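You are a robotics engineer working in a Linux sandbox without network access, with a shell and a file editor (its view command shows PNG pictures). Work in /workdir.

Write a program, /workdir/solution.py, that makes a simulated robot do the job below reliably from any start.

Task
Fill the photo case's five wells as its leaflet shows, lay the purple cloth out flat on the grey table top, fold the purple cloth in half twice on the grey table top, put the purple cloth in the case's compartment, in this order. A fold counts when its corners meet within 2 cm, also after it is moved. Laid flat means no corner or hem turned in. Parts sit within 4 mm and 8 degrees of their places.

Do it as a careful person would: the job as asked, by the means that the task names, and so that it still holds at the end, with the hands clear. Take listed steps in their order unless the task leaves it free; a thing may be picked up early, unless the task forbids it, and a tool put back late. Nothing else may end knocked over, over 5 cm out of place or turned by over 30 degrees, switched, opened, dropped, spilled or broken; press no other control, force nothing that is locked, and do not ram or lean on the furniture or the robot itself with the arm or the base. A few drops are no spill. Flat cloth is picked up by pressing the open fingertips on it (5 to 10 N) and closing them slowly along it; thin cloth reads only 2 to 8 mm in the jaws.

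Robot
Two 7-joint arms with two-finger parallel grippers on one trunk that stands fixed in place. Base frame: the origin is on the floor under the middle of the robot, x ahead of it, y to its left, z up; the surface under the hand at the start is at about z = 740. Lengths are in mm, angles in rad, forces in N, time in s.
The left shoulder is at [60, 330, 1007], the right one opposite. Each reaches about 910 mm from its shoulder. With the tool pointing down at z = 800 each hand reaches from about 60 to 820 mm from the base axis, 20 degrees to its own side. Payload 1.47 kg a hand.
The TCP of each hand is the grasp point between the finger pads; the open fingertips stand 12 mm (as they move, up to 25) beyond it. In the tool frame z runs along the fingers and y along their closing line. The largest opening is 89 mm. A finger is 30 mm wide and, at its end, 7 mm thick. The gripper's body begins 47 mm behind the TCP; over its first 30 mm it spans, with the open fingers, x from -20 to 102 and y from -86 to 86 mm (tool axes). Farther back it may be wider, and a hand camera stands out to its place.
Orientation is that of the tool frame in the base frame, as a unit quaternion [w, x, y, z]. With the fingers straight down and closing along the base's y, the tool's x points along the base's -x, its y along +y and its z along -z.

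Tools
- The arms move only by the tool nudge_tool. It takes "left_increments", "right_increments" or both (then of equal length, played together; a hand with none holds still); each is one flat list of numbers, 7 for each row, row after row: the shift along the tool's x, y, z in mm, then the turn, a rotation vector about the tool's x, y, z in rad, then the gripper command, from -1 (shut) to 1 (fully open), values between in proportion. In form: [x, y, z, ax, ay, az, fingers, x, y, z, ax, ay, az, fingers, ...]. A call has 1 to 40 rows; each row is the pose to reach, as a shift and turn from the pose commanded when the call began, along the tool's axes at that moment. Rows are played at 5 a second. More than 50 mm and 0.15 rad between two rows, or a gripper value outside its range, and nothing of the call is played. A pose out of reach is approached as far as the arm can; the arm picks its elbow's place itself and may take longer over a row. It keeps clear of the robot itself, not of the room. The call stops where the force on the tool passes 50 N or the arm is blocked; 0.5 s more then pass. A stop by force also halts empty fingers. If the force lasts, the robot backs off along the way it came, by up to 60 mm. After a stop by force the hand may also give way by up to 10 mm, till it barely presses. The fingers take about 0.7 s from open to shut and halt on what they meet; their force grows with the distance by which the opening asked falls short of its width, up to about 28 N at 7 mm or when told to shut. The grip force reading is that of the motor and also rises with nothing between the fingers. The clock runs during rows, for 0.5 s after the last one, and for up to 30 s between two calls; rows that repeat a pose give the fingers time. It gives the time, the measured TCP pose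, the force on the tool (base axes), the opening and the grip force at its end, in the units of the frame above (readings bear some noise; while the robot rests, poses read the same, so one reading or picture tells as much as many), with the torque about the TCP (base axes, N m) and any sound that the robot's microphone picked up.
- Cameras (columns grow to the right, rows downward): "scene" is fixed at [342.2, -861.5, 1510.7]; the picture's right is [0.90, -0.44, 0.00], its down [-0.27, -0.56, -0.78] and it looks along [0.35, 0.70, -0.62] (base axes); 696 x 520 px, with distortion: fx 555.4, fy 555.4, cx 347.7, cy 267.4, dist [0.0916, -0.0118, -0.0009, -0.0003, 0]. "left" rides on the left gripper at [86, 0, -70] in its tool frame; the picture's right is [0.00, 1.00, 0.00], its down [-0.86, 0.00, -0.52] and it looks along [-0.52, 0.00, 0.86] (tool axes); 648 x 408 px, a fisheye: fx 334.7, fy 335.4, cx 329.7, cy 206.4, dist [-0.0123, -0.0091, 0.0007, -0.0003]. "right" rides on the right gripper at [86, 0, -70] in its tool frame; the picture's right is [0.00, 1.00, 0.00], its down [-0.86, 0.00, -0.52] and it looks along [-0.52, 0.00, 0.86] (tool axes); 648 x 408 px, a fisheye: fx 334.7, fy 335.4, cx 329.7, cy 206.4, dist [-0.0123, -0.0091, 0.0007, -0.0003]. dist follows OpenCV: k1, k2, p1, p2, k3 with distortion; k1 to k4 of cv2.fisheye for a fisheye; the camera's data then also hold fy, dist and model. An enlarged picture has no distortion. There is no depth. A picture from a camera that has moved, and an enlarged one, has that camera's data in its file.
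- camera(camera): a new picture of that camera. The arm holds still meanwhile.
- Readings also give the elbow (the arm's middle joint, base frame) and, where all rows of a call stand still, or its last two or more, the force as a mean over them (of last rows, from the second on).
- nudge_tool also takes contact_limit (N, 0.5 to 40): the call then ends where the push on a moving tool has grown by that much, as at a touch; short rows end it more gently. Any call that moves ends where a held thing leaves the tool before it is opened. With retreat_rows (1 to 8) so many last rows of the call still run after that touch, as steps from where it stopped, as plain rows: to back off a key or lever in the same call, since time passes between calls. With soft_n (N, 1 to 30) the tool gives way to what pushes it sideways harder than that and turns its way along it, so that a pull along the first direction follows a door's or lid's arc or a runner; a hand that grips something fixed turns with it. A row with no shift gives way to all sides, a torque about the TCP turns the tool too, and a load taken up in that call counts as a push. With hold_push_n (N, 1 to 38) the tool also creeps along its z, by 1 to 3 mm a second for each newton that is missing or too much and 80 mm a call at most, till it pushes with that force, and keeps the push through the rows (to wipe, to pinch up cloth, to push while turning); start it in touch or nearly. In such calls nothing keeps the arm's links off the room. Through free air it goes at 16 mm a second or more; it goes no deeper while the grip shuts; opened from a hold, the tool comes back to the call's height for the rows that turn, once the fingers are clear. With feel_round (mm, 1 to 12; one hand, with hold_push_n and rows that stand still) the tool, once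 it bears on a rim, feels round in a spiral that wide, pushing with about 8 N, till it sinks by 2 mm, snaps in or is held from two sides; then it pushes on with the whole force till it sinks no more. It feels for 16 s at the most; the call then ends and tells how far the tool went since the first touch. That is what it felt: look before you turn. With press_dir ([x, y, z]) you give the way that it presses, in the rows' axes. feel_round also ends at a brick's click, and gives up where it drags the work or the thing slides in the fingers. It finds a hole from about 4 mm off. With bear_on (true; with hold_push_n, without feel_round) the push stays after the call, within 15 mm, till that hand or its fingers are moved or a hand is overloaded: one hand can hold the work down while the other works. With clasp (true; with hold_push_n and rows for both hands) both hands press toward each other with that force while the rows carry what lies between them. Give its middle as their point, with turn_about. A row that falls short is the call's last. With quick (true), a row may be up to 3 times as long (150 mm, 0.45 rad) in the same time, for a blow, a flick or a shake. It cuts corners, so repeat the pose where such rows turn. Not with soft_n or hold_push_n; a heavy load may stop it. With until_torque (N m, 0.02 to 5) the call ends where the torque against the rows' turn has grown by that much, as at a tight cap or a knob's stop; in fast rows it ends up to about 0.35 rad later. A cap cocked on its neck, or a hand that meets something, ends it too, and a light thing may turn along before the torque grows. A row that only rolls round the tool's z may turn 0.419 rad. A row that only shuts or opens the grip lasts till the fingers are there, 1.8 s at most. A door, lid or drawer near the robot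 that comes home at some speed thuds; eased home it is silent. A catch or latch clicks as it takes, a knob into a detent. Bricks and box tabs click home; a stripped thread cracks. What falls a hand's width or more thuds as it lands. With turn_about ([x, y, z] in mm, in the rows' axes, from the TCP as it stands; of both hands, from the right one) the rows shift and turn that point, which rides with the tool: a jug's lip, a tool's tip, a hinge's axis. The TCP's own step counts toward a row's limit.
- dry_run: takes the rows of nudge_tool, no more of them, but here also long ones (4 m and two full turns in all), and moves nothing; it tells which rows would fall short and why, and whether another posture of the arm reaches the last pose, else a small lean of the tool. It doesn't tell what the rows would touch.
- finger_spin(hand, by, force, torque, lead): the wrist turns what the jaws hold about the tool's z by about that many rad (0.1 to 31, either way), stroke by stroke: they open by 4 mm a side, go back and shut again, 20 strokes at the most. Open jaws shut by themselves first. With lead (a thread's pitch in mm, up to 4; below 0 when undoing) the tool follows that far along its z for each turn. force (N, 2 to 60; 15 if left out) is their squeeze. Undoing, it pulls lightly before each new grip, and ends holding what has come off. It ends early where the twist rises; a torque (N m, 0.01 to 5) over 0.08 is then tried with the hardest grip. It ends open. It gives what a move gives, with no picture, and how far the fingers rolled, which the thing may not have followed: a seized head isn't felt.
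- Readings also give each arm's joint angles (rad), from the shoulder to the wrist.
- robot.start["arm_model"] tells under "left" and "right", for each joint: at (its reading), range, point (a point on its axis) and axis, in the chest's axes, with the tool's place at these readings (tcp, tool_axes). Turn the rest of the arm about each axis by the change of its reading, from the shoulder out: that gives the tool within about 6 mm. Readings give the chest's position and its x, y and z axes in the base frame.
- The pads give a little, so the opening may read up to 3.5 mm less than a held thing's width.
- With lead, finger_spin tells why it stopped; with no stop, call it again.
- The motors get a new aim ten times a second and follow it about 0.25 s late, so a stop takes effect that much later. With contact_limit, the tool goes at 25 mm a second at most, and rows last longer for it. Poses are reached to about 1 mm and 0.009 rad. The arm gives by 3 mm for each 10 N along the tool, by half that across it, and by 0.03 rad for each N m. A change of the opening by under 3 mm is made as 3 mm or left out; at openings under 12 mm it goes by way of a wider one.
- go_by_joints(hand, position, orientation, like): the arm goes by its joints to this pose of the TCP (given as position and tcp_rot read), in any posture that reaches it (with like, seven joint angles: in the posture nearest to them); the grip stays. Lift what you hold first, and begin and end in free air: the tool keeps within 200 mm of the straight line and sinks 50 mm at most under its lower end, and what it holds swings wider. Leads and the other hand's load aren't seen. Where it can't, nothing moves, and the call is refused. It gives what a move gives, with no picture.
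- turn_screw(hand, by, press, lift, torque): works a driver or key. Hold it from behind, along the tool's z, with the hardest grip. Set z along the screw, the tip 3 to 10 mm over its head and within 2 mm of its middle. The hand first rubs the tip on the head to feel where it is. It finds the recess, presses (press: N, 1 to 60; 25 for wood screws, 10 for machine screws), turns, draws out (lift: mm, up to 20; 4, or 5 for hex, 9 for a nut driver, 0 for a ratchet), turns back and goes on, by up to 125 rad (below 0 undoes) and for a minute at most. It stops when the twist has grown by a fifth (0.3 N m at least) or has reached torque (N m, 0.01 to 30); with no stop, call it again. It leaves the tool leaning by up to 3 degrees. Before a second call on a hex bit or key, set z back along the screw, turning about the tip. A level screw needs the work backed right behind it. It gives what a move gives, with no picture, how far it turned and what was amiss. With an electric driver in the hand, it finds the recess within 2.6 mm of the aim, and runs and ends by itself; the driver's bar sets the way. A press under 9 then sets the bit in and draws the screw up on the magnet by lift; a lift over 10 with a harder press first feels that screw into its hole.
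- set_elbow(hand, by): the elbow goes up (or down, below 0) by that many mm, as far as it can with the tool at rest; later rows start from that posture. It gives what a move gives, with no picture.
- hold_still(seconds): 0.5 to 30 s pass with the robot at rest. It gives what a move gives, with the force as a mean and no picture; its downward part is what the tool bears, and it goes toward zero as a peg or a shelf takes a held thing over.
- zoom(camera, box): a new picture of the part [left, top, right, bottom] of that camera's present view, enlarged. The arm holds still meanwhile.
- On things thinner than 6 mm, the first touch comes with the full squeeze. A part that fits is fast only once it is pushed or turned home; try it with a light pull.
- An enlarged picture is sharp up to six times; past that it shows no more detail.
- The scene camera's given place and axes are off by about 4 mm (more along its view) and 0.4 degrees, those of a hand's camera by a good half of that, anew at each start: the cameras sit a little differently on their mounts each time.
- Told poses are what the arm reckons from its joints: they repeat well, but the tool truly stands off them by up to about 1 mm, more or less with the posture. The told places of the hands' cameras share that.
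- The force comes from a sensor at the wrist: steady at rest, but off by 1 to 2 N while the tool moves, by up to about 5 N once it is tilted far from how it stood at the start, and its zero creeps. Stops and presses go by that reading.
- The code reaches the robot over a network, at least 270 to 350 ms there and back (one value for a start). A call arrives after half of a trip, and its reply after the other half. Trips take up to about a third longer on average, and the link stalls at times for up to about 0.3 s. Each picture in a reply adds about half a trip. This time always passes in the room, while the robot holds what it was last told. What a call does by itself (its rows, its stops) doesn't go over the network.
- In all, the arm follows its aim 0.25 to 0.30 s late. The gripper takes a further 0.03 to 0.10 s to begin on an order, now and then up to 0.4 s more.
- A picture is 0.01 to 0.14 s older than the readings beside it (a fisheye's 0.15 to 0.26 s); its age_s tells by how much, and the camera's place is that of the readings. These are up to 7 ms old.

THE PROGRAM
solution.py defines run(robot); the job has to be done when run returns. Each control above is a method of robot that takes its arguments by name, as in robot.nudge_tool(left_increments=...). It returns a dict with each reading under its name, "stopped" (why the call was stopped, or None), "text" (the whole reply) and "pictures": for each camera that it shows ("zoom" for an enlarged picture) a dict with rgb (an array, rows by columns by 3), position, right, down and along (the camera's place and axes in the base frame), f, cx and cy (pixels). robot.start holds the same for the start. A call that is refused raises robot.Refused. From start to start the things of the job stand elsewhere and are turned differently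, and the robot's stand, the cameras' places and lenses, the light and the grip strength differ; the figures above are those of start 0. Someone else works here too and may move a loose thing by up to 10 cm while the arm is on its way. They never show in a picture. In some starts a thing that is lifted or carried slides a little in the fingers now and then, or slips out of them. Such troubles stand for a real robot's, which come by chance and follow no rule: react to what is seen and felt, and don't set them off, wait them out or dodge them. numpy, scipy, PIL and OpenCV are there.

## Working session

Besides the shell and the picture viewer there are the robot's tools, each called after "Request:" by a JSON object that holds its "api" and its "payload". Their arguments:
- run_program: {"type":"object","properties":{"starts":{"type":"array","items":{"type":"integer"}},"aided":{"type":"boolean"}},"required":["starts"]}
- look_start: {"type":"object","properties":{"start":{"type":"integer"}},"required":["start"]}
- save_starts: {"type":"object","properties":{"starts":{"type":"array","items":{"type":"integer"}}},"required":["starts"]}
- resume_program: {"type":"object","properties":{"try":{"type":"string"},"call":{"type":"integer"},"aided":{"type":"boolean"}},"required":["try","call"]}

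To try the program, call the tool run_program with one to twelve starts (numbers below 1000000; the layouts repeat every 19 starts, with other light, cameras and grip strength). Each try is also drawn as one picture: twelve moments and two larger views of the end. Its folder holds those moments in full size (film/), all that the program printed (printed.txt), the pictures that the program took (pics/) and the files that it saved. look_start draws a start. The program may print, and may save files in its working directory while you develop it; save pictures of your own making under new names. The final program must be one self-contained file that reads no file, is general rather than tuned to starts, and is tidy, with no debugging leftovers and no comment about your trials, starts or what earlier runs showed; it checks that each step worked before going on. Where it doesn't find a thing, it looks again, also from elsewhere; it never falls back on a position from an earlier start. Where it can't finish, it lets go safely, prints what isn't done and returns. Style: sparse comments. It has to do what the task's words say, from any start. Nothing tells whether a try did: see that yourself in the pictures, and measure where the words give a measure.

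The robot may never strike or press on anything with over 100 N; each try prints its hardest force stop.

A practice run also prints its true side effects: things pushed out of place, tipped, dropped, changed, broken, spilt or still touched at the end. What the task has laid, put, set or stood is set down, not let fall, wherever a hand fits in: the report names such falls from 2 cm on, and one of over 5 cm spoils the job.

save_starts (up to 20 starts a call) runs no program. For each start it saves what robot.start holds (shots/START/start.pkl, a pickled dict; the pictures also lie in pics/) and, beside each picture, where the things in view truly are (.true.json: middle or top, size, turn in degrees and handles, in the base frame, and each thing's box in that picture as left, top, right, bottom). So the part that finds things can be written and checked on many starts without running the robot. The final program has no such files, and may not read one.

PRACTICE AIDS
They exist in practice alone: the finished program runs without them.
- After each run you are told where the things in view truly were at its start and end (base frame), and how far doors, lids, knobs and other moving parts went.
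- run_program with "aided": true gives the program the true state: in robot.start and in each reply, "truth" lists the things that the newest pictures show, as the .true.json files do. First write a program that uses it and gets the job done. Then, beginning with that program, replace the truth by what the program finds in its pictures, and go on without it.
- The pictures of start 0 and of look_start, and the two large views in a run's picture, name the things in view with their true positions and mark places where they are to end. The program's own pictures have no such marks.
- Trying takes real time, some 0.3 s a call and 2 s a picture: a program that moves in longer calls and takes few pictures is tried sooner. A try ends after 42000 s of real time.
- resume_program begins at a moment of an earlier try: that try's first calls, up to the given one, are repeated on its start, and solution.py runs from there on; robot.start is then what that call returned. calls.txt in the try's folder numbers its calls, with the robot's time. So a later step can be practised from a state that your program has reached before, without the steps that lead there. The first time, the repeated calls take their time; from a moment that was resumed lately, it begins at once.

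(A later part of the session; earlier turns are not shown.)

```bash
cd /workdir && cat src/base.py src/motion.py
```

```text
from contextlib import suppress
from functools import cache, cached_property
from itertools import islice, permutations, product

import cv2
import numpy as np
from scipy import ndimage
from scipy.interpolate import BPoly
from scipy.spatial import ConvexHull
from scipy.spatial.transform import Rotation

TABLE_Z = 740.0
UP = np.array([0.0, 0.0, 1.0])
MAX_OPENING = 89.0
CAMERA_IN_TOOL = np.array([86.0, 0.0, -70.0])
CAMERA_PITCH = 31.1
GRIPPER_BODY = np.array([[[-24, -52, -90], [24, 52, -47]], [[-58, -20, -123], [-24, 20, -85]],
                         [[-37, -52, -160], [37, 52, -90]], [[-45, -55, -270], [45, 55, -160]],
                         [[74, -14, -101], [110, 14, -68]]], float)


class GiveUp(Exception):
    """A step cannot be finished."""


# ---------------------------------------------------------------- geometry

def norm(v):
    return float(np.linalg.norm(v))


def unit(v):
    v = np.asarray(v, float)
    return v / np.maximum(np.linalg.norm(v, axis=-1, keepdims=True), 1e-9)


def dot(a, b):
    return (a * b).sum(-1)


def ramp(value, zero, one):
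    return np.clip((value - zero) / (one - zero), 0, 1)


def at(xy, z):
    xy = np.asarray(xy, float)[..., :2]
    return np.concatenate([xy, np.broadcast_to(z, xy.shape[:-1])[..., None]], -1)


def heading(degrees):
    a = np.radians(degrees)
    return np.stack([np.cos(a), np.sin(a)], -1)


def bearing(v):
    return float(np.degrees(np.arctan2(v[1], v[0])))


def wrap(degrees):
    return (degrees + 180.0) % 360.0 - 180.0


def left_of(v):
    return np.array([-v[1], v[0]])


def turn(axis, degrees):
    return Rotation.from_rotvec(unit(axis) * np.radians(degrees)).as_matrix()


def angle_between(a, b):
    return float(np.degrees(np.arccos(np.clip(unit(a) @ unit(b), -1, 1))))


def lattice(low, high, step):
    """Points of a grid, x along its columns."""
    return np.dstack(np.meshgrid(np.arange(low[0], high[0], step), np.arange(low[1], high[1], step))).astype(float)


def tool_axes(yaw, pitch=0.0, roll=0.0):
    """Fingers down, the camera facing `yaw`; pitch swings the fingertips toward that heading."""
    return turn(UP, yaw) @ np.diag([-1.0, 1.0, -1.0]) @ turn([0, 1, 0], -pitch) @ turn([0, 0, 1], roll)


def tip_length(opening):
    """How far the fingertips stand beyond the TCP; the linkage pushes them out as it shuts."""
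    return np.sqrt(55.0 ** 2 - (opening / 2 - 8) ** 2) - 29.5


def upper_side(rot):
    """The way from the lower finger to the upper one; nil if they stand about level."""
    return np.sign(rot[2, 1]) * (abs(rot[2, 1]) > 0.25) * rot[:, 1]


def finger_blocks(opening):
    """Pads and links as (low corner, high corner) in the tool's axes."""
    blocks = np.array([[[-15.5, 0, -41], [15.5, 7, 0]], [[-8, 7, -41], [8, 14, -12]],
                       [[-15, 0, -65], [15, 21, -41]], [[-8, 15, -100], [8, 50, -60]]]) + [0, opening / 2, tip_length(opening)]
    return [*blocks, *np.sort(blocks * [1, -1, 1], axis=1)]


def skin(blocks, step):
    """Points over the faces of blocks."""
    points = []
    for low, high in blocks:
        grid = np.stack(np.meshgrid(*[np.linspace(a, b, int(np.ceil((b - a) / step)) + 1) for a, b in zip(low, high)]), -1)
        points.append(grid[((grid == low) | (grid == high)).any(-1)])
    return np.vstack(points)


@cache
def gripper_points(opening):
    return np.vstack([skin(finger_blocks(opening), 11), skin(GRIPPER_BODY, 24)])


class Prism:
    """The convex hull of some points on the table, up to a height."""

    def __init__(self, points, top):
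        self.sides, self.top = ConvexHull(points).equations, top

    def gap(self, points):
        return (np.asarray(points, float)[..., :2] @ self.sides[:, :2].T + self.sides[:, 2]).max(-1)

    def distance(self, points):
        side, above = self.gap(points), points[..., 2] - self.top
        return np.hypot(np.maximum(side, 0), np.maximum(above, 0)) + np.minimum(np.maximum(side, above), 0)


class Box(Prism):
    """An upright box standing on the table; `yaw` is the heading of its length."""

    def __init__(self, centre, yaw, length, width, top=TABLE_Z):
        self.centre, self.yaw, self.top = np.array(centre[:2], float), yaw, top
        self.half = np.array([length, width]) / 2
        self.axes = np.array([heading(yaw), heading(yaw + 90)])

    def point(self, local):
        return self.centre + np.asarray(local, float) @ self.axes

    def local(self, points):
        return (np.asarray(points, float)[..., :2] - self.centre) @ self.axes.T

    def corners(self):
        return self.point(self.half * [[1, 1], [-1, 1], [-1, -1], [1, -1]])

    def outline(self, per_side=16):
        corners, steps = self.corners(), np.arange(per_side)[:, None, None] / per_side
        return (corners + steps * (np.roll(corners, -1, 0) - corners)).reshape(-1, 2)

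    def gap(self, points):
        """Distance from the footprint, negative inside it."""
        over = np.abs(self.local(points)) - self.half
        return np.linalg.norm(np.maximum(over, 0), axis=-1) + np.minimum(over.max(-1), 0)


# ---------------------------------------------------------------- cameras

class View:
    """A picture with its camera model."""

    def __init__(self, picture, tool=None, mount=None, cast=(0, 0, 0)):
        self.rgb = np.ascontiguousarray(picture["rgb"], np.uint8)
        self.size = np.array(self.rgb.shape[1::-1])
        self.cast = cast
        self.told_origin = np.array(picture["position"], float)
        axes = np.array([picture["right"], picture["down"], picture["along"]], float).T
        u, _, vt = np.linalg.svd(axes)
        self.told_axes = u @ vt
        self.focal = np.array([picture["f"], picture.get("fy", picture["f"])], float)
        self.centre = np.array([picture["cx"], picture["cy"]], float)
        self.model = picture.get("model")
        self.dist = np.array(picture.get("dist", np.zeros(5)), float)
        self.tool = tool
        self.remount(mount)

    def remount(self, mount):
        self.origin, self.axes = self.told_origin, self.told_axes
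        if mount is not None and self.tool is not None:
            tool_rot = self.tool[1]
            self.origin = self.told_origin + tool_rot @ mount[:3]
            self.axes = Rotation.from_rotvec(tool_rot @ mount[3:] / 1000).as_matrix() @ self.told_axes

    @cached_property
    def raw_tone(self):
        red, green, blue = cv2.split(np.log((cv2.GaussianBlur(self.rgb.astype(np.float32), (0, 0), 0.8) + 8) / 160))
        tone = cv2.merge([red - green, green - blue, (red + green + blue) / 3])
        for block in [*finger_blocks(self.tool[2]), GRIPPER_BODY[0]] if self.tool else []:
            points = self.tool[0] + skin([block + [[-1], [1]]], 15) @ self.tool[1].T
            hull = cv2.convexHull(np.int32(np.clip(self.project(points), -9999, 9999)))
            cv2.fillConvexPoly(tone, hull, (np.nan,) * 3)
        return tone

    def tone_at(self, pixels):
        """Logs of red over green, green over blue and brightness; NaN outside the picture and on the gripper."""
        flat = np.asarray(pixels, np.float32).reshape(-1, 2)
        rows = np.zeros((len(flat) // 1024 + 1, 1024, 2), np.float32)
        rows.reshape(-1, 2)[:len(flat)] = np.clip(flat, -9, 9999)
        tone = cv2.remap(self.raw_tone, rows, None, cv2.INTER_LINEAR, borderValue=(np.nan,) * 3)
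        return tone.reshape(-1, 3)[:len(flat)].reshape(np.shape(pixels)[:-1] + (3,)) - np.float32(self.cast)

    def tone(self, points):
        return self.tone_at(self.project(points))

    def _spread(self, theta):
        k, t2 = self.dist, theta * theta
        return 1 + t2 * (k[0] + t2 * (k[1] + t2 * (k[2] + t2 * k[3])))

    def _distort(self, xy):
        k1, k2, p1, p2, k3 = self.dist
        x, y = xy[..., 0], xy[..., 1]
        r2 = np.minimum(x * x + y * y, 1.5)
        gain = 1 + r2 * (k1 + r2 * (k2 + r2 * k3))
        return np.stack([x * gain + 2 * p1 * x * y + p2 * (r2 + 2 * x * x),
                         y * gain + p1 * (r2 + 2 * y * y) + 2 * p2 * x * y], -1)

    def project(self, points):
        local = (np.asarray(points, float) - self.origin) @ self.axes
        if self.model == "fisheye":
            radius = np.maximum(np.hypot(local[..., 0], local[..., 1]), 1e-9)
            theta = np.minimum(np.arctan2(radius, local[..., 2]), 1.6)
            xy = local[..., :2] * (theta * self._spread(theta) / radius)[..., None]
        else:
            xy = local[..., :2] / np.maximum(local[..., 2:], 1e-3)
            if self.model is not None:
                xy = self._distort(xy)
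        return xy * self.focal + self.centre

    def rays(self, pixels):
        seen = (np.asarray(pixels, float) - self.centre) / self.focal
        if self.model == "fisheye":
            radius = np.maximum(np.linalg.norm(seen, axis=-1, keepdims=True), 1e-9)
            theta = radius
            for _ in range(8):
                theta = radius / self._spread(theta)
            local = np.concatenate([seen / radius * np.sin(theta), np.cos(theta)], -1)
        else:
            xy = seen
            if self.model is not None:
                for _ in range(8):
                    xy = xy + seen - self._distort(xy)
            local = np.concatenate([xy, np.ones_like(xy[..., :1])], -1)
        world = local @ self.axes.T
        return world / np.linalg.norm(world, axis=-1, keepdims=True)

    def on_plane(self, pixels, z):
        ray = self.rays(pixels)
        return self.origin + ray * (z - self.origin[2]) / np.minimum(ray[..., 2:], -1e-3)


def largest_blob(mask):
    labels, count = ndimage.label(mask)
    return labels == 1 + np.argmax(np.bincount(labels.ravel())[1:]) if count else mask > 0


def disc(radius):
    return cv2.getStructuringElement(cv2.MORPH_ELLIPSE, (2 * radius + 1, 2 * radius + 1))


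# ---------------------------------------------------------------- motion

UPPER_ARM, FOREARM, WRIST = (52.5, 293.0), (77.5, 342.5), (76.0, 246.0)
TOOL_BALLS = np.array([[0, 0, 5, 18], [0, 35, -55, 30], [0, -35, -55, 30], [0, 25, -120, 42], [0, -25, -120, 42], [-35, 0, -104, 22],
                       [92, 0, -85, 24], [55, 0, -95, 22], [0, 0, -180, 55], [0, 0, -240, 55]], float)


class Posture:
    """An arm with its elbow straight up, for one pose of the tool or a stack of them."""

    def __init__(self, hand, position, rot):
        self.shoulder, self.position, self.rot = hand.shoulder, np.asarray(position, float), rot
        upper, fore, along = np.hypot(*UPPER_ARM), np.hypot(*FOREARM), rot[..., 2]
        back = self.position - WRIST[1] * along - hand.shoulder
        hinge = unit(np.cross(UP, back))
        for _ in range(6):
            self.wrist = back + WRIST[0] * unit(np.cross(hinge, along))
            out, length = unit(at(self.wrist, 0)), np.linalg.norm(self.wrist, axis=-1)
            slope = np.arccos(self.wrist[..., 2] / length)
            lift, drop = (np.arccos(np.clip((a * a + length ** 2 - b * b) / (2 * a * length), -1, 1))
                          for a, b in ((upper, fore), (fore, upper)))
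            tilt = slope + drop + np.arctan2(*FOREARM)
            self.forearm = at(out * np.sin(tilt)[..., None], np.cos(tilt))
            before, hinge = hinge, unit(np.cross(self.forearm, along))
        self.elbow = upper * at(out * np.sin(slope - lift)[..., None], np.cos(slope - lift))
        level, lean = np.cross(UP, out), slope - lift - np.arctan2(*UPPER_ARM)
        twist = np.arctan2(dot(np.cross(level, hinge), self.forearm), dot(level, hinge))
        bend = np.arccos(np.clip(dot(self.forearm, along), -1, 1))
        self.roll = np.arctan2(-dot(hinge, rot[..., 0]), -dot(hinge, rot[..., 1]))
        self.joints = np.stack([hand.sense * np.arctan2(out[..., 1], out[..., 0]), lean, 0 * lean, tilt - lean,
                                hand.sense * twist, bend, hand.sense * self.roll], -1)
        # Radians to spare before a joint's end or a singularity.
        self.ease = np.min([2.9 - np.abs(self.roll), bend - 0.2, 2.45 - bend, 1.9 - np.abs(twist),
                            tilt - lean - 0.75, 3.12 - tilt + lean, 100 * dot(before, hinge) - 99], axis=0)

    @cached_property
    def balls(self):
        """Rows of centre and radius that cover the arm: the gripper first, the upper arm last."""
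        arm = [(self.wrist - reach * self.forearm, 60) for reach in range(0, 301, 60)]
        arm += [(self.elbow * share, 75) for share in (1, 0.66, 0.33, 0)]
        return np.vstack([np.c_[self.position + TOOL_BALLS[:, :3] @ self.rot.T, TOOL_BALLS[:, 3]],
                          [np.r_[self.shoulder + centre, radius] for centre, radius in arm]])


def ball_gap(first, second):
    return float((np.linalg.norm(first[:, None, :3] - second[:, :3], axis=2) - first[:, 3:] - second[:, 3]).min())


class Hand:
    def __init__(self, side, start):
        self.side = side
        model = start["arm_model"][side]
        self.shoulder, self.sense = np.add(model["point"][0], start["chest position"]), np.sign(model["axis"][0][2])
        self.mount, self.cast = np.zeros(6), np.zeros(3)
        self.lens = start["pictures"][side]
        self.read(start)
        self.opening = self.width

    def read(self, reply):
        w, x, y, z = reply[self.side + "_tcp_rot"]
        self.rot = Rotation.from_quat([x, y, z, w]).as_matrix()
        self.pos = np.array(reply[self.side + "_position"], float)
        self.force = np.array(reply[self.side + "_ft_force"], float)
        self.width = float(reply[self.side + "_width"])
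        self.elbow = np.array(reply[self.side + "_elbow"], float) - self.shoulder
        self.joints = np.array(reply[self.side + "_joint angles"], float)
        self.roll = self.sense * self.joints[6]

    def reaches(self, position, rot, spare=0.0):
        return Posture(self, position, rot).ease > spare

    def viewpoint(self):
        """The camera as it stands now, for aiming; it holds no present picture."""
        axes = self.rot @ turn([0, 1, 0], -CAMERA_PITCH)
        return View(dict(self.lens, position=self.pos + self.rot @ CAMERA_IN_TOOL,
                         right=axes[:, 1], down=-axes[:, 0], along=axes[:, 2]))

    def view(self, picture):
        return View(picture, (self.pos, self.rot, self.width), self.mount, self.cast)

    def yaw(self):
        return bearing(self.rot[:, 1]) - 90

    def twist(self, pose=None):
        """The yaw of a pose or of the present one, counted from the arm's own bearing and kept off the wrist's stop."""
        position, rot, *_ = pose or (self.pos, self.rot)
        return np.clip((bearing(rot[:, 1]) - 90 - bearing(position - self.shoulder)) % 360, 60, 300)

    def fingertips(self):
        return self.pos + tip_length(20) * self.rot[:, 2]

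    def rest(self, pose=None):
        return self.shoulder + [330, 40, 20], tool_axes(self.twist(pose)), None

    def vantage(self, target, distance, yaw, pitch=0, off=22):
        """A pose near that yaw in which the camera sees the target, `off` degrees from the fingers' line."""
        axis = at(left_of(self.shoulder - target), 0)
        ways = product((0, 15, -15, 30, -30, 45), range(-180, 180, 20))
        for lean, swerve in sorted(ways, key=lambda way: 3 * abs(way[0]) + abs(way[1])):
            rot = turn(axis, lean) @ tool_axes(yaw + swerve, pitch)
            posture = Posture(self, target - rot @ (CAMERA_IN_TOOL + distance * turn([0, 1, 0], -off)[:, 2]), rot)
            if posture.ease > 0 and norm(posture.wrist[:2]) > 190:
                return posture.position, rot
        raise GiveUp(f"the {self.side} hand cannot get a view of {np.round(target)}")

    def turn_between(self, roll_now, rot_from, position, rot_to):
        """Split a turn into a swing of the tool's z and the roll that stays off the wrist's stop."""
        axis = np.cross(rot_from[:, 2], rot_to[:, 2])
        swing = unit(axis) * np.arctan2(norm(axis), rot_from[:, 2] @ rot_to[:, 2])
        swung = Rotation.from_rotvec(swing).as_matrix() @ rot_from
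        roll = np.arctan2(rot_to[:, 0] @ swung[:, 1], rot_to[:, 0] @ swung[:, 0])
        if abs(roll) > 0.15:
            roll += 2 * np.pi * np.round((Posture(self, position, rot_to).roll - roll_now - roll) / (2 * np.pi))
        return swing, roll, roll_now + roll


class Robot:
    """Moves and pictures in the base frame."""

    def __init__(self, api):
        self.api = api
        self.left, self.right = self.hands = Hand("left", api.start), Hand("right", api.start)

    def note(self, reply):
        self.left.read(reply)
        self.right.read(reply)
        return reply

    def play(self, tracks, **options):
        """Play rows of (position, axes, opening) per hand; False if a call was cut short."""
        count = len(next(iter(tracks.values())))
        first = 0
        while first < count:
            rows, last = {hand: [] for hand in tracks}, first
            while last < min(count, first + 40):
                steps = {hand: np.r_[hand.rot.T @ (track[last][0] - hand.pos),
                                     Rotation.from_matrix(hand.rot.T @ track[last][1]).as_rotvec(),
                                     np.clip(2 * track[last][2] / MAX_OPENING - 1, -1, 1)]
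                         for hand, track in tracks.items()}
                if max(norm(step[3:6]) for step in steps.values()) > 2.9:
                    break
                for hand, step in steps.items():
                    rows[hand] += np.round(step, 5).tolist()
                    hand.opening = tracks[hand][last][2]
                last += 1
            reply = self.note(self.api.nudge_tool(**{hand.side + "_increments": rows[hand] for hand in rows}, **options))
            if reply["stopped"] or any(norm(hand.pos - track[last - 1][0]) > 16 for hand, track in tracks.items()):
                return False
            first = last
        return True

    def rows(self, paths, speed=240.0, spin=0.72):
        """Rows that take hands together through waypoints (position, axes, opening); None keeps a value."""
        tracks = {hand: [] for hand in paths}
        state = {hand: (hand.pos, hand.rot, hand.opening, hand.roll) for hand in paths}
        for index in range(len(next(iter(paths.values())))):
            legs, count = {}, 1
            for hand, path in paths.items():
                pos, rot, opening, wrist = state[hand]
                goal = [old if new is None else new for old, new in zip(state[hand], path[index])]
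                shift = np.asarray(goal[0], float) - pos
                swing, roll, wrist = hand.turn_between(wrist, rot, pos + shift, goal[1])
                legs[hand] = (pos, shift, rot, swing, roll, opening, goal[2] - opening)
                state[hand] = (pos + shift, goal[1], goal[2], wrist)
                count = max(count, int(np.ceil(5 * max(norm(shift) / speed, np.hypot(norm(swing), roll) / spin))))
            for hand, (pos, shift, rot, swing, roll, opening, spread) in legs.items():
                for s in np.arange(1, count + 1) / count:
                    axes = Rotation.from_rotvec(swing * s).as_matrix() @ rot @ turn(UP, np.degrees(roll * s))
                    tracks[hand].append((pos + shift * s, axes, opening + spread * s))
        return tracks

    def follow(self, paths, speed=240.0, settle=1, **options):
        return self.play({hand: track + track[-1:] * settle for hand, track in self.rows(paths, speed).items()}, **options)

    def rearrange(self, goals):
        """Take hands to their goals and an idle one to rest, in the order that keeps the arms apart."""
        def nearest(paths):
            balls = [[Posture(hand, *row[:2]).balls for row in track] for hand, track in self.rows(paths).items()]
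            return round(min(30, *map(ball_gap, *balls)) / 3)

        stay, goals = (None, None, None), {hand: goals.get(hand) or hand.rest() for hand in self.hands}
        orders = [{hand: [goals[hand]] for hand in self.hands}]
        orders += [{first: [goals[first], stay], second: [stay, goals[second]]} for first, second in (self.hands, self.hands[::-1])]
        orders += [{hand: [hand.rest(), hand.rest(goals[hand]), *path] for hand, path in order.items()} for order in orders]
        return self.follow(max(orders, key=nearest))

    def move(self, hand, position=None, rot=None, opening=None, **options):
        return self.follow({hand: [(position, rot, opening)]}, **options)

    def travel(self, hand, position, rot, opening=None, floor=TABLE_Z + 130):
        """Go there by way of a height at which the hand clears what is on the table."""
        path = [(at(hand.pos, floor), None, None)] if hand.pos[2] < floor - 1 else []
        if position[2] < floor:
            path.append((at(position, floor), rot, opening))
        return self.follow({hand: path + [(position, rot, opening)]})

    def untangle(self, hand):
        """In free air, bring an elbow that has drifted round back to the top."""
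        upright = Posture(hand, hand.pos, hand.rot)
        x, y, z, w = Rotation.from_matrix(hand.rot).as_quat()
        with suppress(self.api.Refused):
            if norm(hand.elbow - upright.elbow) > 80:
                self.note(self.api.set_elbow(hand=hand.side, by=float(max(upright.elbow[2] - hand.elbow[2], 10))))
        with suppress(self.api.Refused):
            if norm(hand.elbow - upright.elbow) > 110 or abs(hand.joints[2]) > 1.0:
                self.note(self.api.go_by_joints(hand=hand.side, position=upright.position.tolist(),
                                                orientation=[w, x, y, z], like=upright.joints.tolist()))

    def grip(self, hands, opening, rows=1, settle=1, **options):
        """Open or shut; of jaws held aslant the lower finger stays in its place."""
        tracks = {}
        for hand in hands:
            widths = np.interp(range(1, rows + settle + 1), (0, rows), (hand.opening, opening))
            tracks[hand] = [(hand.pos + upper_side(hand.rot) * (max(width, 4) - max(hand.opening, 4)) / 2, hand.rot, width)
                            for width in widths]
        return self.play(tracks, **options)

    def look(self, hand=None):
        name = hand.side if hand else "scene"
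        picture = self.api.camera(camera=name)["pictures"][name]
        return hand.view(picture) if hand else View(picture)

    def zoom(self, hand, centre, radius):
        """An enlarged picture of the ball of that radius round `centre`."""
        aim = hand.viewpoint()
        pixels, size = aim.project(centre + radius * heading(np.arange(0, 360, 45)) @ aim.axes[:, :2].T), aim.size
        low = np.clip(pixels.min(0), 0, size - 40)
        box = np.r_[low, np.clip(pixels.max(0), low + 39, size - 1)]
        picture = self.api.zoom(camera=hand.side, box=np.round(box).tolist())["pictures"]["zoom"]
        return hand.view(picture)
```

```bash
cd /workdir && cat src/roomsee.py src/partsee.py
```

```text
# ---------------------------------------------------------------- colours and edges

def near(value, middle, half_width):
    return ramp(np.abs(value - middle), 1.5 * half_width, 0.5 * half_width)


COLOURS = {
    "orange": lambda rg, gb, light: ramp(rg + gb, 0.58, 0.7) * ramp(rg, 0.08, 0.16),
    "wood": lambda rg, gb, light: near(rg, 0.17, 0.08) * near(gb, 0.29, 0.13),
    "foam": lambda rg, gb, light: near(rg, 0, 0.08) * near(gb, -0.05, 0.08) * ramp(light, -0.15, -0.4),
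    "purple": lambda rg, gb, light: ramp(gb, -0.12, -0.28) * ramp(rg, 0.02, 0.1),
    "lined": lambda *tone: np.maximum(COLOURS["orange"](*tone), 0.65 * COLOURS["purple"](*tone)),
    "green": lambda rg, gb, light: ramp(rg, -0.15, -0.35) * ramp(gb, 0.08, 0.22),
    "yellow": lambda rg, gb, light: ramp(gb - 2.2 * rg, -0.02, 0.15) * ramp(gb, 0.25, 0.5) * ramp(rg, -0.1, 0),
    "blue": lambda rg, gb, light: ramp(rg + gb, -0.06, -0.3) * ramp(rg, 0.0, -0.08),
    "black": lambda rg, gb, light: ramp(light, -0.45, -0.8) * ramp(rg - gb, 0.45, 0.3),
    "white": lambda rg, gb, light: near(rg, 0.02, 0.08) * near(gb, 0.03, 0.12) * ramp(light, -0.2, 0.3),
    "cream": lambda rg, gb, light: near(rg, 0.04, 0.09) * near(gb, 0.08, 0.12) * ramp(light, -0.7, -0.1),
}


def likeness(tone, colour):
    """From 0 to 1; a half where the picture shows nothing."""
    return np.nan_to_num(COLOURS[colour](*np.moveaxis(tone, -1, 0)), nan=0.5)


def find_edges(view, points, outward, reach, contrast):
    """Pixels of the best edge within `reach` mm of each point, its normal in mm per pixel, and its sharpness."""
    pixels = view.project(points)
    tangent = view.project(points + outward) - pixels
    scale = view.focal[0] / np.linalg.norm(points - view.origin, axis=1)
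    normals = unit(tangent)
    steps = np.linspace(-1, 1, 31)
    offsets = np.maximum(reach * scale, 3)[:, None] * steps
    probes = pixels[:, None] + normals[:, None] * offsets[..., None]
    gap = normals[:, None] * np.maximum(offsets[:, -1] / 12, 1.2)[:, None, None]
    strength = np.nan_to_num(contrast(view.tone_at(probes - gap) - view.tone_at(probes + gap))) * (1 - 0.5 * steps ** 2)
    best, rows = np.clip(strength.argmax(1), 1, 29), np.arange(len(points))
    before, peak, after = (strength[rows, best + k] for k in (-1, 0, 1))
    fine = np.clip((before - after) / np.minimum(2 * (before - 2 * peak + after), -1e-9), -1, 1)
    found = pixels + normals * (offsets[rows, best] + fine * offsets[:, 16])[:, None]
    return found, normals / scale[:, None], ramp(peak, 0.02, 0.1), np.isfinite(view.tone_at(pixels)[:, 0])


def any_step(change):
    return np.linalg.norm(change, axis=-1)


def darker_inside(change):
    return -change[..., 2]


def warmer_inside(change):
    return change[..., 0] + change[..., 1]


def fit_edges(views, outline, guess, reaches, contrast, slack=None):
    """Fit `outline(values, view) -> points, outward` to the pictures; also gives the share of it that was seen."""
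    values = guess = np.array(guess, float)
    slack = np.full(len(guess), 1e3) if slack is None else np.array(slack, float)

    def misses(trial):
        shapes = [outline(trial, view)[0] for view in views]
        return np.concatenate([((view.project(shape) - found) * normals).sum(1)
                               for view, shape, (found, normals, _, _) in zip(views, shapes, edges)])

    for reach in reaches:
        edges = [find_edges(view, *outline(values, view), reach, contrast) for view in views]
        sharp, shown = (np.concatenate([edge[k] for edge in edges]) for k in (2, 3))
        miss, step = misses(values), np.zeros(len(values))
        slopes = np.array([misses(values + nudge) - miss for nudge in np.eye(len(values)) / 100]).T * 100
        for _ in range(8):
            trusted = slopes.T * sharp ** 2 / (1 + ((miss + slopes @ step) / (reach / 4)) ** 2)
            step = -np.linalg.solve(trusted @ slopes + np.diag(slack ** -2), trusted @ miss + (values - guess) / slack ** 2)
        values = values + step
    return values, float(sharp @ (np.abs(misses(values)) < 0.4 * reaches[-1]) / max(shown.sum(), len(shown) / 3))


# ---------------------------------------------------------------- seeing the room

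TABLE_SIZE = (797.0, 920.0)
CASE_SIZE, CASE_TOP, CASE_FLOOR = (336.0, 216.0), TABLE_Z + 26, TABLE_Z + 5
COMPARTMENT_AT, COMPARTMENT_SIZE = (56.0, 0.0), (216.0, 208.0)
FOAM_AT, FOAM_SIZE, WELL_DEPTH = (-108.0, 0.0), (112.0, 208.0), 14.0
CASE_BLOCKS = [((-110, 0), (116, 216)), ((166, 0), (4, 216)), ((0, 106), (336, 4)), ((0, -106), (336, 4))]
BOARD_SIZE, BOARD_TOP = (320.0, 80.0), TABLE_Z + 9
FIELD = (np.array([120.0, -760.0]), np.array([1000.0, 640.0]))


def colour_cast(view):
    """The tint of the grey table top, the commonest in the middle of the work space."""
    tone = view.tone(at(lattice((380, -350), (750, 350), 5), TABLE_Z)).reshape(-1, 3) + view.cast
    tint = tone[np.abs(tone).max(1) < 0.4, :2]
    middle = np.median(tint, axis=0)
    return np.r_[np.median(tint[np.abs(tint - middle).max(1) < 0.06], axis=0), 0]


def find_table(left_view, right_view):
    grid = lattice(*FIELD, 2)
    left, right = (view.tone(at(grid, TABLE_Z)) for view in (left_view, right_view))
    xs, ys = grid[0, :, 0], grid[:, 0, 1]
    light = np.median(np.nan_to_num(np.where(ys[:, None] > 0, left[..., 2], right[..., 2]))[np.abs(ys) < 330], axis=0)
    rise = np.exp(ndimage.minimum_filter1d(light, 13, origin=-6)[3:]) - np.exp(light[:-3])
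    front = xs[np.argmax(rise * (xs[:-3] < 480))] + 3
    strip = (xs > front + 10) & (xs < front + 480)
    wood = np.median(likeness(right[:, strip], "wood"), axis=1)
    light = np.median(np.nan_to_num(left[:, strip, 2]), axis=1)
    seam = ndimage.uniform_filter1d(wood, 61, origin=30) * (wood - np.roll(wood, -4))
    brink = np.roll(np.abs(light - np.roll(light, -4)), -int(TABLE_SIZE[1] / 2))
    side = ys[np.argmax((seam + np.minimum(brink, 0.3)) * (ys < -300))] + 4
    return Box([front + TABLE_SIZE[0] / 2, side + TABLE_SIZE[1] / 2], 0, *TABLE_SIZE)


def match_box(view, table, z, size, panels):
    """The best place on the table for a box with panels (colour, middle, size, weight), and its score."""
    step, half = 5.0, 5.0 * np.ceil(np.hypot(*size) / 10 + 3)
    low, high = table.centre - table.half, table.centre + table.half - [200, 0]
    grid, stencil = lattice(low - half, high + half, step), lattice((-half, -half), (half + 1, half + 1), step)
    tone, on_table = view.tone(at(grid, z)), table.gap(grid) < 0
    fields = {colour: np.float32(np.where(on_table, 2 * likeness(tone, colour) - 1, -1)) for colour, *_ in panels}
    best = (-np.inf,)
    for yaw in range(-180, 180, 3):
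        box, score = Box([0, 0], yaw, *size), 0
        for colour, middle, extent, weight in panels:
            cover = np.float32(ramp(Box(box.point(middle), yaw, *extent).gap(stencil), step / 2, -step / 2))
            score = score + weight * cv2.matchTemplate(fields[colour], cover, cv2.TM_CCORR) / cover.sum()
        row, column = np.unravel_index(score.argmax(), score.shape)
        if score[row, column] > best[0]:
            best = (score[row, column], Box(grid[row, column] + half, yaw, *size, z))
    return best


def refine_box(views, box, reaches):
    def outline(values, view):
        moved = Box(values[:2], values[2], *2 * box.half)
        return at(moved.outline(24), box.top), at(np.tile(heading(values[2] + np.arange(90, 361, 90)), (24, 1)), 0)

    values, seen = fit_edges(views, outline, [*box.centre, box.yaw], reaches, warmer_inside)
    return Box(values[:2], values[2], *2 * box.half, box.top), seen


def find_case(view, table):
    score, case = match_box(view, table, CASE_TOP, CASE_SIZE,
                            [("lined", (58, 0), (220, 216), 0.7), ("foam", FOAM_AT, FOAM_SIZE, 0.3)])
    return refine_box([view], case, (14, 7, 4))[0] if score > 0.35 else None


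def find_board(view, table):
    score, board = match_box(view, table, BOARD_TOP, BOARD_SIZE, [("wood", (0, 0), BOARD_SIZE, 1.0)])
    return refine_box([view], board, (10, 5))[0] if score > -0.2 else None


def find_leaflet(view, table, known):
    """The printed stand at the back: the largest stretch of busy pattern there."""
    grid = lattice(table.centre - table.half + [350, 15], table.centre + table.half - [90, 15], 3)
    light = view.tone(at(grid, TABLE_Z))[..., 2]
    busy = ndimage.maximum_filter(np.nan_to_num(light, nan=-9), 5) - ndimage.minimum_filter(np.nan_to_num(light, nan=9), 5) > 0.22
    for thing in known:
        busy &= thing.gap(grid) > 25
    blob = largest_blob(busy)
    return Prism(grid[blob], TABLE_Z + 270) if blob.sum() > 600 else None


def find_heap(views, table):
    grid = lattice(*FIELD, 3)
    purple = np.any([likeness(view.tone(at(grid, TABLE_Z + 15)), "purple") > 0.6 for view in views], axis=0)
    blob = largest_blob(purple & (table.gap(grid) < 30))
    return grid[blob] if blob.sum() > 200 else None


def ring(centre, radius, count=48):
    outward = at(heading(np.arange(count) * 360 / count), 0)
    return centre + radius * outward, outward


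def find_wells(view, foam):
    """Rows of x, y, radius for the five dark circles in the foam, the widest first."""
    local = lattice(-foam.half, foam.half, 1)
    light = np.nan_to_num(view.tone(at(foam.point(local), CASE_TOP))[..., 2], nan=-0.5)
    slopes = [np.clip(ndimage.gaussian_filter(light, 1, order=order), -0.06, 0.06) for order in ((0, 1), (1, 0))]
    radii, stencil = np.arange(10, 31, 1.0), lattice((-33, -33), (34, 34), 1)
    scores = []
    for radius in radii:
        band = ramp(np.abs(np.linalg.norm(stencil, axis=2) - radius), 1.2, 0)
        scores.append(sum(cv2.filter2D(slope, -1, band * unit(stencil)[..., k] / band.sum(), borderType=cv2.BORDER_CONSTANT)
                          for k, slope in enumerate(slopes)))
    scores, wells = np.array(scores), []
    for _ in range(5):
        size, row, column = np.unravel_index(scores.argmax(), scores.shape)
        if scores[size, row, column] < 0.025:
            return None
        wells.append([*foam.point(local[row, column]), radii[size]])
        scores[:, np.linalg.norm(local - local[row, column], axis=2) < radii[size] + 14] = 0
    return np.array(sorted(wells, key=lambda well: -well[2]))


def refine_well(view, xy, radius):
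    """Where the well is in this picture, or None if it is not near `xy`."""
    xy, seen = fit_edges([view], lambda values, _: ring(at(values, CASE_TOP), radius), xy, (6, 3, 1.5, 1), darker_inside)
    return xy if seen > 0.6 else None


def calibrate(views, wells):
    """The camera's true seat on the hand and the wells' true places, from pictures at several turns and heights."""
    def outline(values, view):
        view.remount(values[:6])
        rings = [ring(at(xy, CASE_TOP), radius) for xy, radius in zip(values[6:].reshape(-1, 2), wells[:, 2])]
        return [np.vstack(column) for column in zip(*rings)]

    guess = np.r_[np.zeros(6), wells[:, :2].ravel()]
    values, seen = fit_edges(views, outline, guess, (10, 5, 2, 1), darker_inside, [4] * 6 + [100] * 2 * len(wells))
    return values[:6], values[6:].reshape(-1, 2), seen


# ---------------------------------------------------------------- seeing the parts

class Kind:
    """A turned part: its profile as (height, radius, colour of the stretch that ends there), from the foot up."""

    def __init__(self, name, key_colour, diameter, profile, rims):
        self.name, self.key_colour, self.radius, self.rims = name, key_colour, diameter / 2, np.array(rims, float)
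        self.profile = np.array([(0, 0)] + [point[:2] for point in profile], float)
        self.colours = [point[2] for point in profile]
        self.height = self.profile[:, 0].max()

    @cache
    def stencil(self, slant):
        """Per colour, spots in the picture plane and their weights, for a view `slant` degrees off the axis."""
        sine, cosine = np.sin(np.radians(slant)), np.cos(np.radians(slant))
        names = sorted({colour for colour in self.colours if colour})
        canvas, depth = np.zeros((101, 101), int), []
        around = heading(np.arange(0, 360, 1.5))
        for start, end, colour in zip(self.profile, self.profile[1:], self.colours):
            for height, radius in np.linspace(start, end, int(1.5 * norm(end - start)) + 2):
                height, (front, side) = height - self.height / 2, (radius * around).T
                label = np.full(len(side), names.index(colour) + 1 if colour else -1)
                depth.append(np.c_[height * cosine + front * sine, height * sine - front * cosine, side, label])
        depth = np.vstack(depth)
        _, along, across, label = np.round(depth[np.argsort(depth[:, 0])]).astype(int).T
        canvas[across + 50, along + 50] = label
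        spots, stencil = lattice((-50, -50), (51, 51), 2), {}
        for label, colour in enumerate(names, 1):
            inside = canvas == label
            halo = (cv2.dilate(np.uint8(inside), disc(5)) > 0) & ~inside & (canvas >= 0)
            weights = (inside - 0.8 * halo * inside.sum() / max(halo.sum(), 1))[::2, ::2] * 8 / ((canvas > 0).sum() + (canvas != 0).sum())
            stencil[colour] = spots[weights != 0], weights[weights != 0]
        return stencil


# In the leaflet's order; each stands upright in the well of its own width.
KINDS = [
    Kind("puck light", "white", 52,
         [(0, 26, None), (28.5, 26, None), (28.5, 23, "white"), (32, 22, "white"), (33, 0, "white")],
         [(1.5, 25.9), (28.4, 26), (31.5, 22)]),
    Kind("macro lens", "black", 38.5,
         [(0, 18.6, "black"), (8, 19, "black"), (30, 19, "black"), (38, 18.6, "black"), (38, 15.4, "black"), (38, 0, "blue")],
         [(0, 18.6), (38, 18.65), (38, 15.45)]),
    Kind("ball head", "blue", 29,
         [(0, 14.4, "blue"), (30, 14.4, "blue"), (34, 11, "blue"), (41, 8, None), (46, 4, None),
          (46, 12.5, "black"), (51, 12.5, "black"), (51, 3, "black"), (56, 3, None), (56, 0, None)],
         [(0.7, 14.3), (30, 14.4), (46.5, 12.6), (50.9, 12.35), (55.6, 3)]),
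    Kind("putty pot", "green", 33.7,
         [(0, 16.5, "cream"), (27, 16.5, "cream"), (36, 16.75, "green"), (36, 0, "green")],
         [(1.3, 16.5), (27.3, 16.7), (35.4, 16.65)]),
    Kind("lens spray", "yellow", 22,
         [(0, 11, "yellow"), (41, 11, "yellow"), (46, 7.5, "yellow"), (62, 7.5, "white"), (62, 0, "white")],
         [(1.2, 10.9), (45.8, 7.7), (61.2, 7.45)]),
]


class Part:
    def __init__(self, kind, centre, axis, score=0.0):
        self.kind, self.centre, self.axis, self.score = kind, np.array(centre, float), unit(axis), score
        self.foot = self.centre - self.axis * kind.height / 2
        self.tilt = angle_between(axis, UP)

    def moved(self, shift, rot=np.eye(3)):
        return Part(self.kind, shift + rot @ self.centre, rot @ self.axis, self.score)

    def distance(self, points):
        offset = points - self.centre
        along = offset @ self.axis
        side = np.linalg.norm(offset - along[..., None] * self.axis, axis=-1) - self.kind.radius
        along = np.abs(along) - self.kind.height / 2
        return np.hypot(np.maximum(side, 0), np.maximum(along, 0)) + np.minimum(np.maximum(side, along), 0)

    def frame(self, eye):
        side = unit(np.cross(self.axis, eye - self.centre))
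        return np.array([np.cross(side, self.axis), side, self.axis])

    def visible_edges(self, eye, sunk):
        """Points and outward directions on the rims and flanks that show, in `frame` from the foot."""
        eye, kind, points, outward = self.frame(eye) @ (eye - self.foot), self.kind, [], []
        for height, radius in kind.rims:
            rim, out = ring(UP * height, radius, int(2.5 * radius) + 6)
            points.append(rim)
            outward.append(np.cross(np.cross(UP, out), eye - rim))
        for (low, radius), (high, other) in zip(kind.profile, kind.profile[1:]):
            for sense in (-1, 1) if high - low > 4.5 and abs(radius - other) < 0.5 else ():
                out = at(heading(sense * np.degrees(np.arccos(min(radius / eye[0], 1)))), 0)
                heights = np.arange(low + 2, high - 1, 2)
                points.append(radius * out + np.outer(heights, UP))
                outward.append(np.tile(out, (len(heights), 1)))
        points, outward = np.vstack(points), unit(np.vstack(outward))
        sight = points[:, None] + unit(eye - points)[:, None] * np.arange(1, 70, 1.0)[:, None]
        girth = np.interp(sight[..., 2], kind.profile[1:-1, 0], kind.profile[1:-1, 1], left=0, right=0)
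        shown = ~(np.hypot(sight[..., 0], sight[..., 1]) < girth - 0.9).any(1) & (points[:, 2] >= sunk)
        return points[shown], outward[shown]


TOPPLED = [at(heading(yaw) * np.sin(np.radians(tilt)), np.cos(np.radians(tilt)))
           for tilt, step in ((30, 45), (50, 30), (68, 15), (90, 15), (110, 30)) for yaw in range(0, 360, step)]


def match_part(view, kind, guess, reach, ground, axes):
    """The pose within `reach` of the guess whose colours best match the picture."""
    sight, span = unit(view.origin - guess), 2 * int(reach / 2) + 52
    plane = np.array([unit(np.cross(view.axes[:, 1], -sight)), unit(np.cross(-sight, np.cross(view.axes[:, 1], -sight)))])
    patch = guess + lattice((-span, -span), (span + 1, span + 1), 2) @ plane
    tone = view.tone(patch)
    fields = {colour: np.float32(likeness(tone, colour)) for colour in kind.stencil(0)}
    best = Part(kind, guess, UP, -1.0)
    for axis in axes:
        along, score = unit(plane @ axis + 1e-6), -0.1 * (axis[2] < 0.99)
        for colour, (spots, weights) in kind.stencil(5 * round(angle_between(axis, sight) / 5)).items():
            kernel = np.zeros((53, 53), np.float32)
            np.add.at(kernel, tuple(np.round(spots @ [along, left_of(along)] / 2).astype(int).T[::-1] + 26), weights)
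            score = score + cv2.matchTemplate(fields[colour], kernel, cv2.TM_CCORR)
        row, column = np.unravel_index(score.argmax(), score.shape)
        if score[row, column] > best.score:
            height = ground + kind.height / 2 * abs(axis[2]) + kind.radius * norm(axis[:2])
            best = Part(kind, view.on_plane(view.project(patch[row + 26, column + 26]), height), axis, float(score[row, column]))
    return best


def spot_parts(view, kinds, allowed, ground):
    """Likely places of those kinds in a wide picture, the likeliest first."""
    grid = lattice(*FIELD, 3)
    tone, free, found = view.tone(at(grid, TABLE_Z + 30)), allowed(grid), []
    for kind in kinds:
        field = np.float32(likeness(tone, kind.key_colour) * np.isfinite(tone[..., 0]))
        blobs = (cv2.GaussianBlur(field, (0, 0), kind.radius / 6) - cv2.GaussianBlur(field, (0, 0), kind.radius / 2.5)) * free
        peaks = np.argwhere((blobs == ndimage.maximum_filter(blobs, 15)) & (blobs > 0.08))
        for row, column in sorted(peaks, key=lambda peak: -blobs[tuple(peak)])[:4]:
            found.append(match_part(view, kind, at(grid[row, column], TABLE_Z + 30), 24, ground(grid[row, column]), [UP] + TOPPLED))
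    return sorted(found, key=lambda part: -part.score)


def refine_part(views, part, reaches=(6, 4, 2.5, 1.5, 1), slack=(20, 20, 20, 10, 10), sunk=0.0):
    """The part fitted to the edges in the pictures; its score is the share of its edges that was seen."""
    for reach in reaches:
        tilts = part.frame(part.centre + [1.0, 0.37, 0.21])[:2]
        edges = {view: (*part.visible_edges(view.origin, sunk), part.frame(view.origin)) for view in views}

        def swing(values):
            return Rotation.from_rotvec(np.radians(values[3:]) @ tilts).as_matrix()

        def outline(values, view):
            points, outward, frame = edges[view]
            return part.centre + values[:3] + (points - UP * part.kind.height / 2) @ frame @ swing(values).T, outward @ frame

        values, seen = fit_edges(views, outline, np.zeros(5), (reach,), any_step, slack)
        part = Part(part.kind, part.centre + values[:3], swing(values) @ part.axis, seen)
    return part


def locate_part(views, kind, guess, reach, ground):
    """The best fit near the guess, upright or toppled."""
    best = Part(kind, guess, UP)
    for axes in ([UP], TOPPLED):
        for view in views:
            match = match_part(view, kind, guess, reach, ground, axes)
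            if match.score > 0.1:
                best = max(best, refine_part(views, match), key=lambda part: part.score)
            if best.score > 0.72:
                return best
    return best
```

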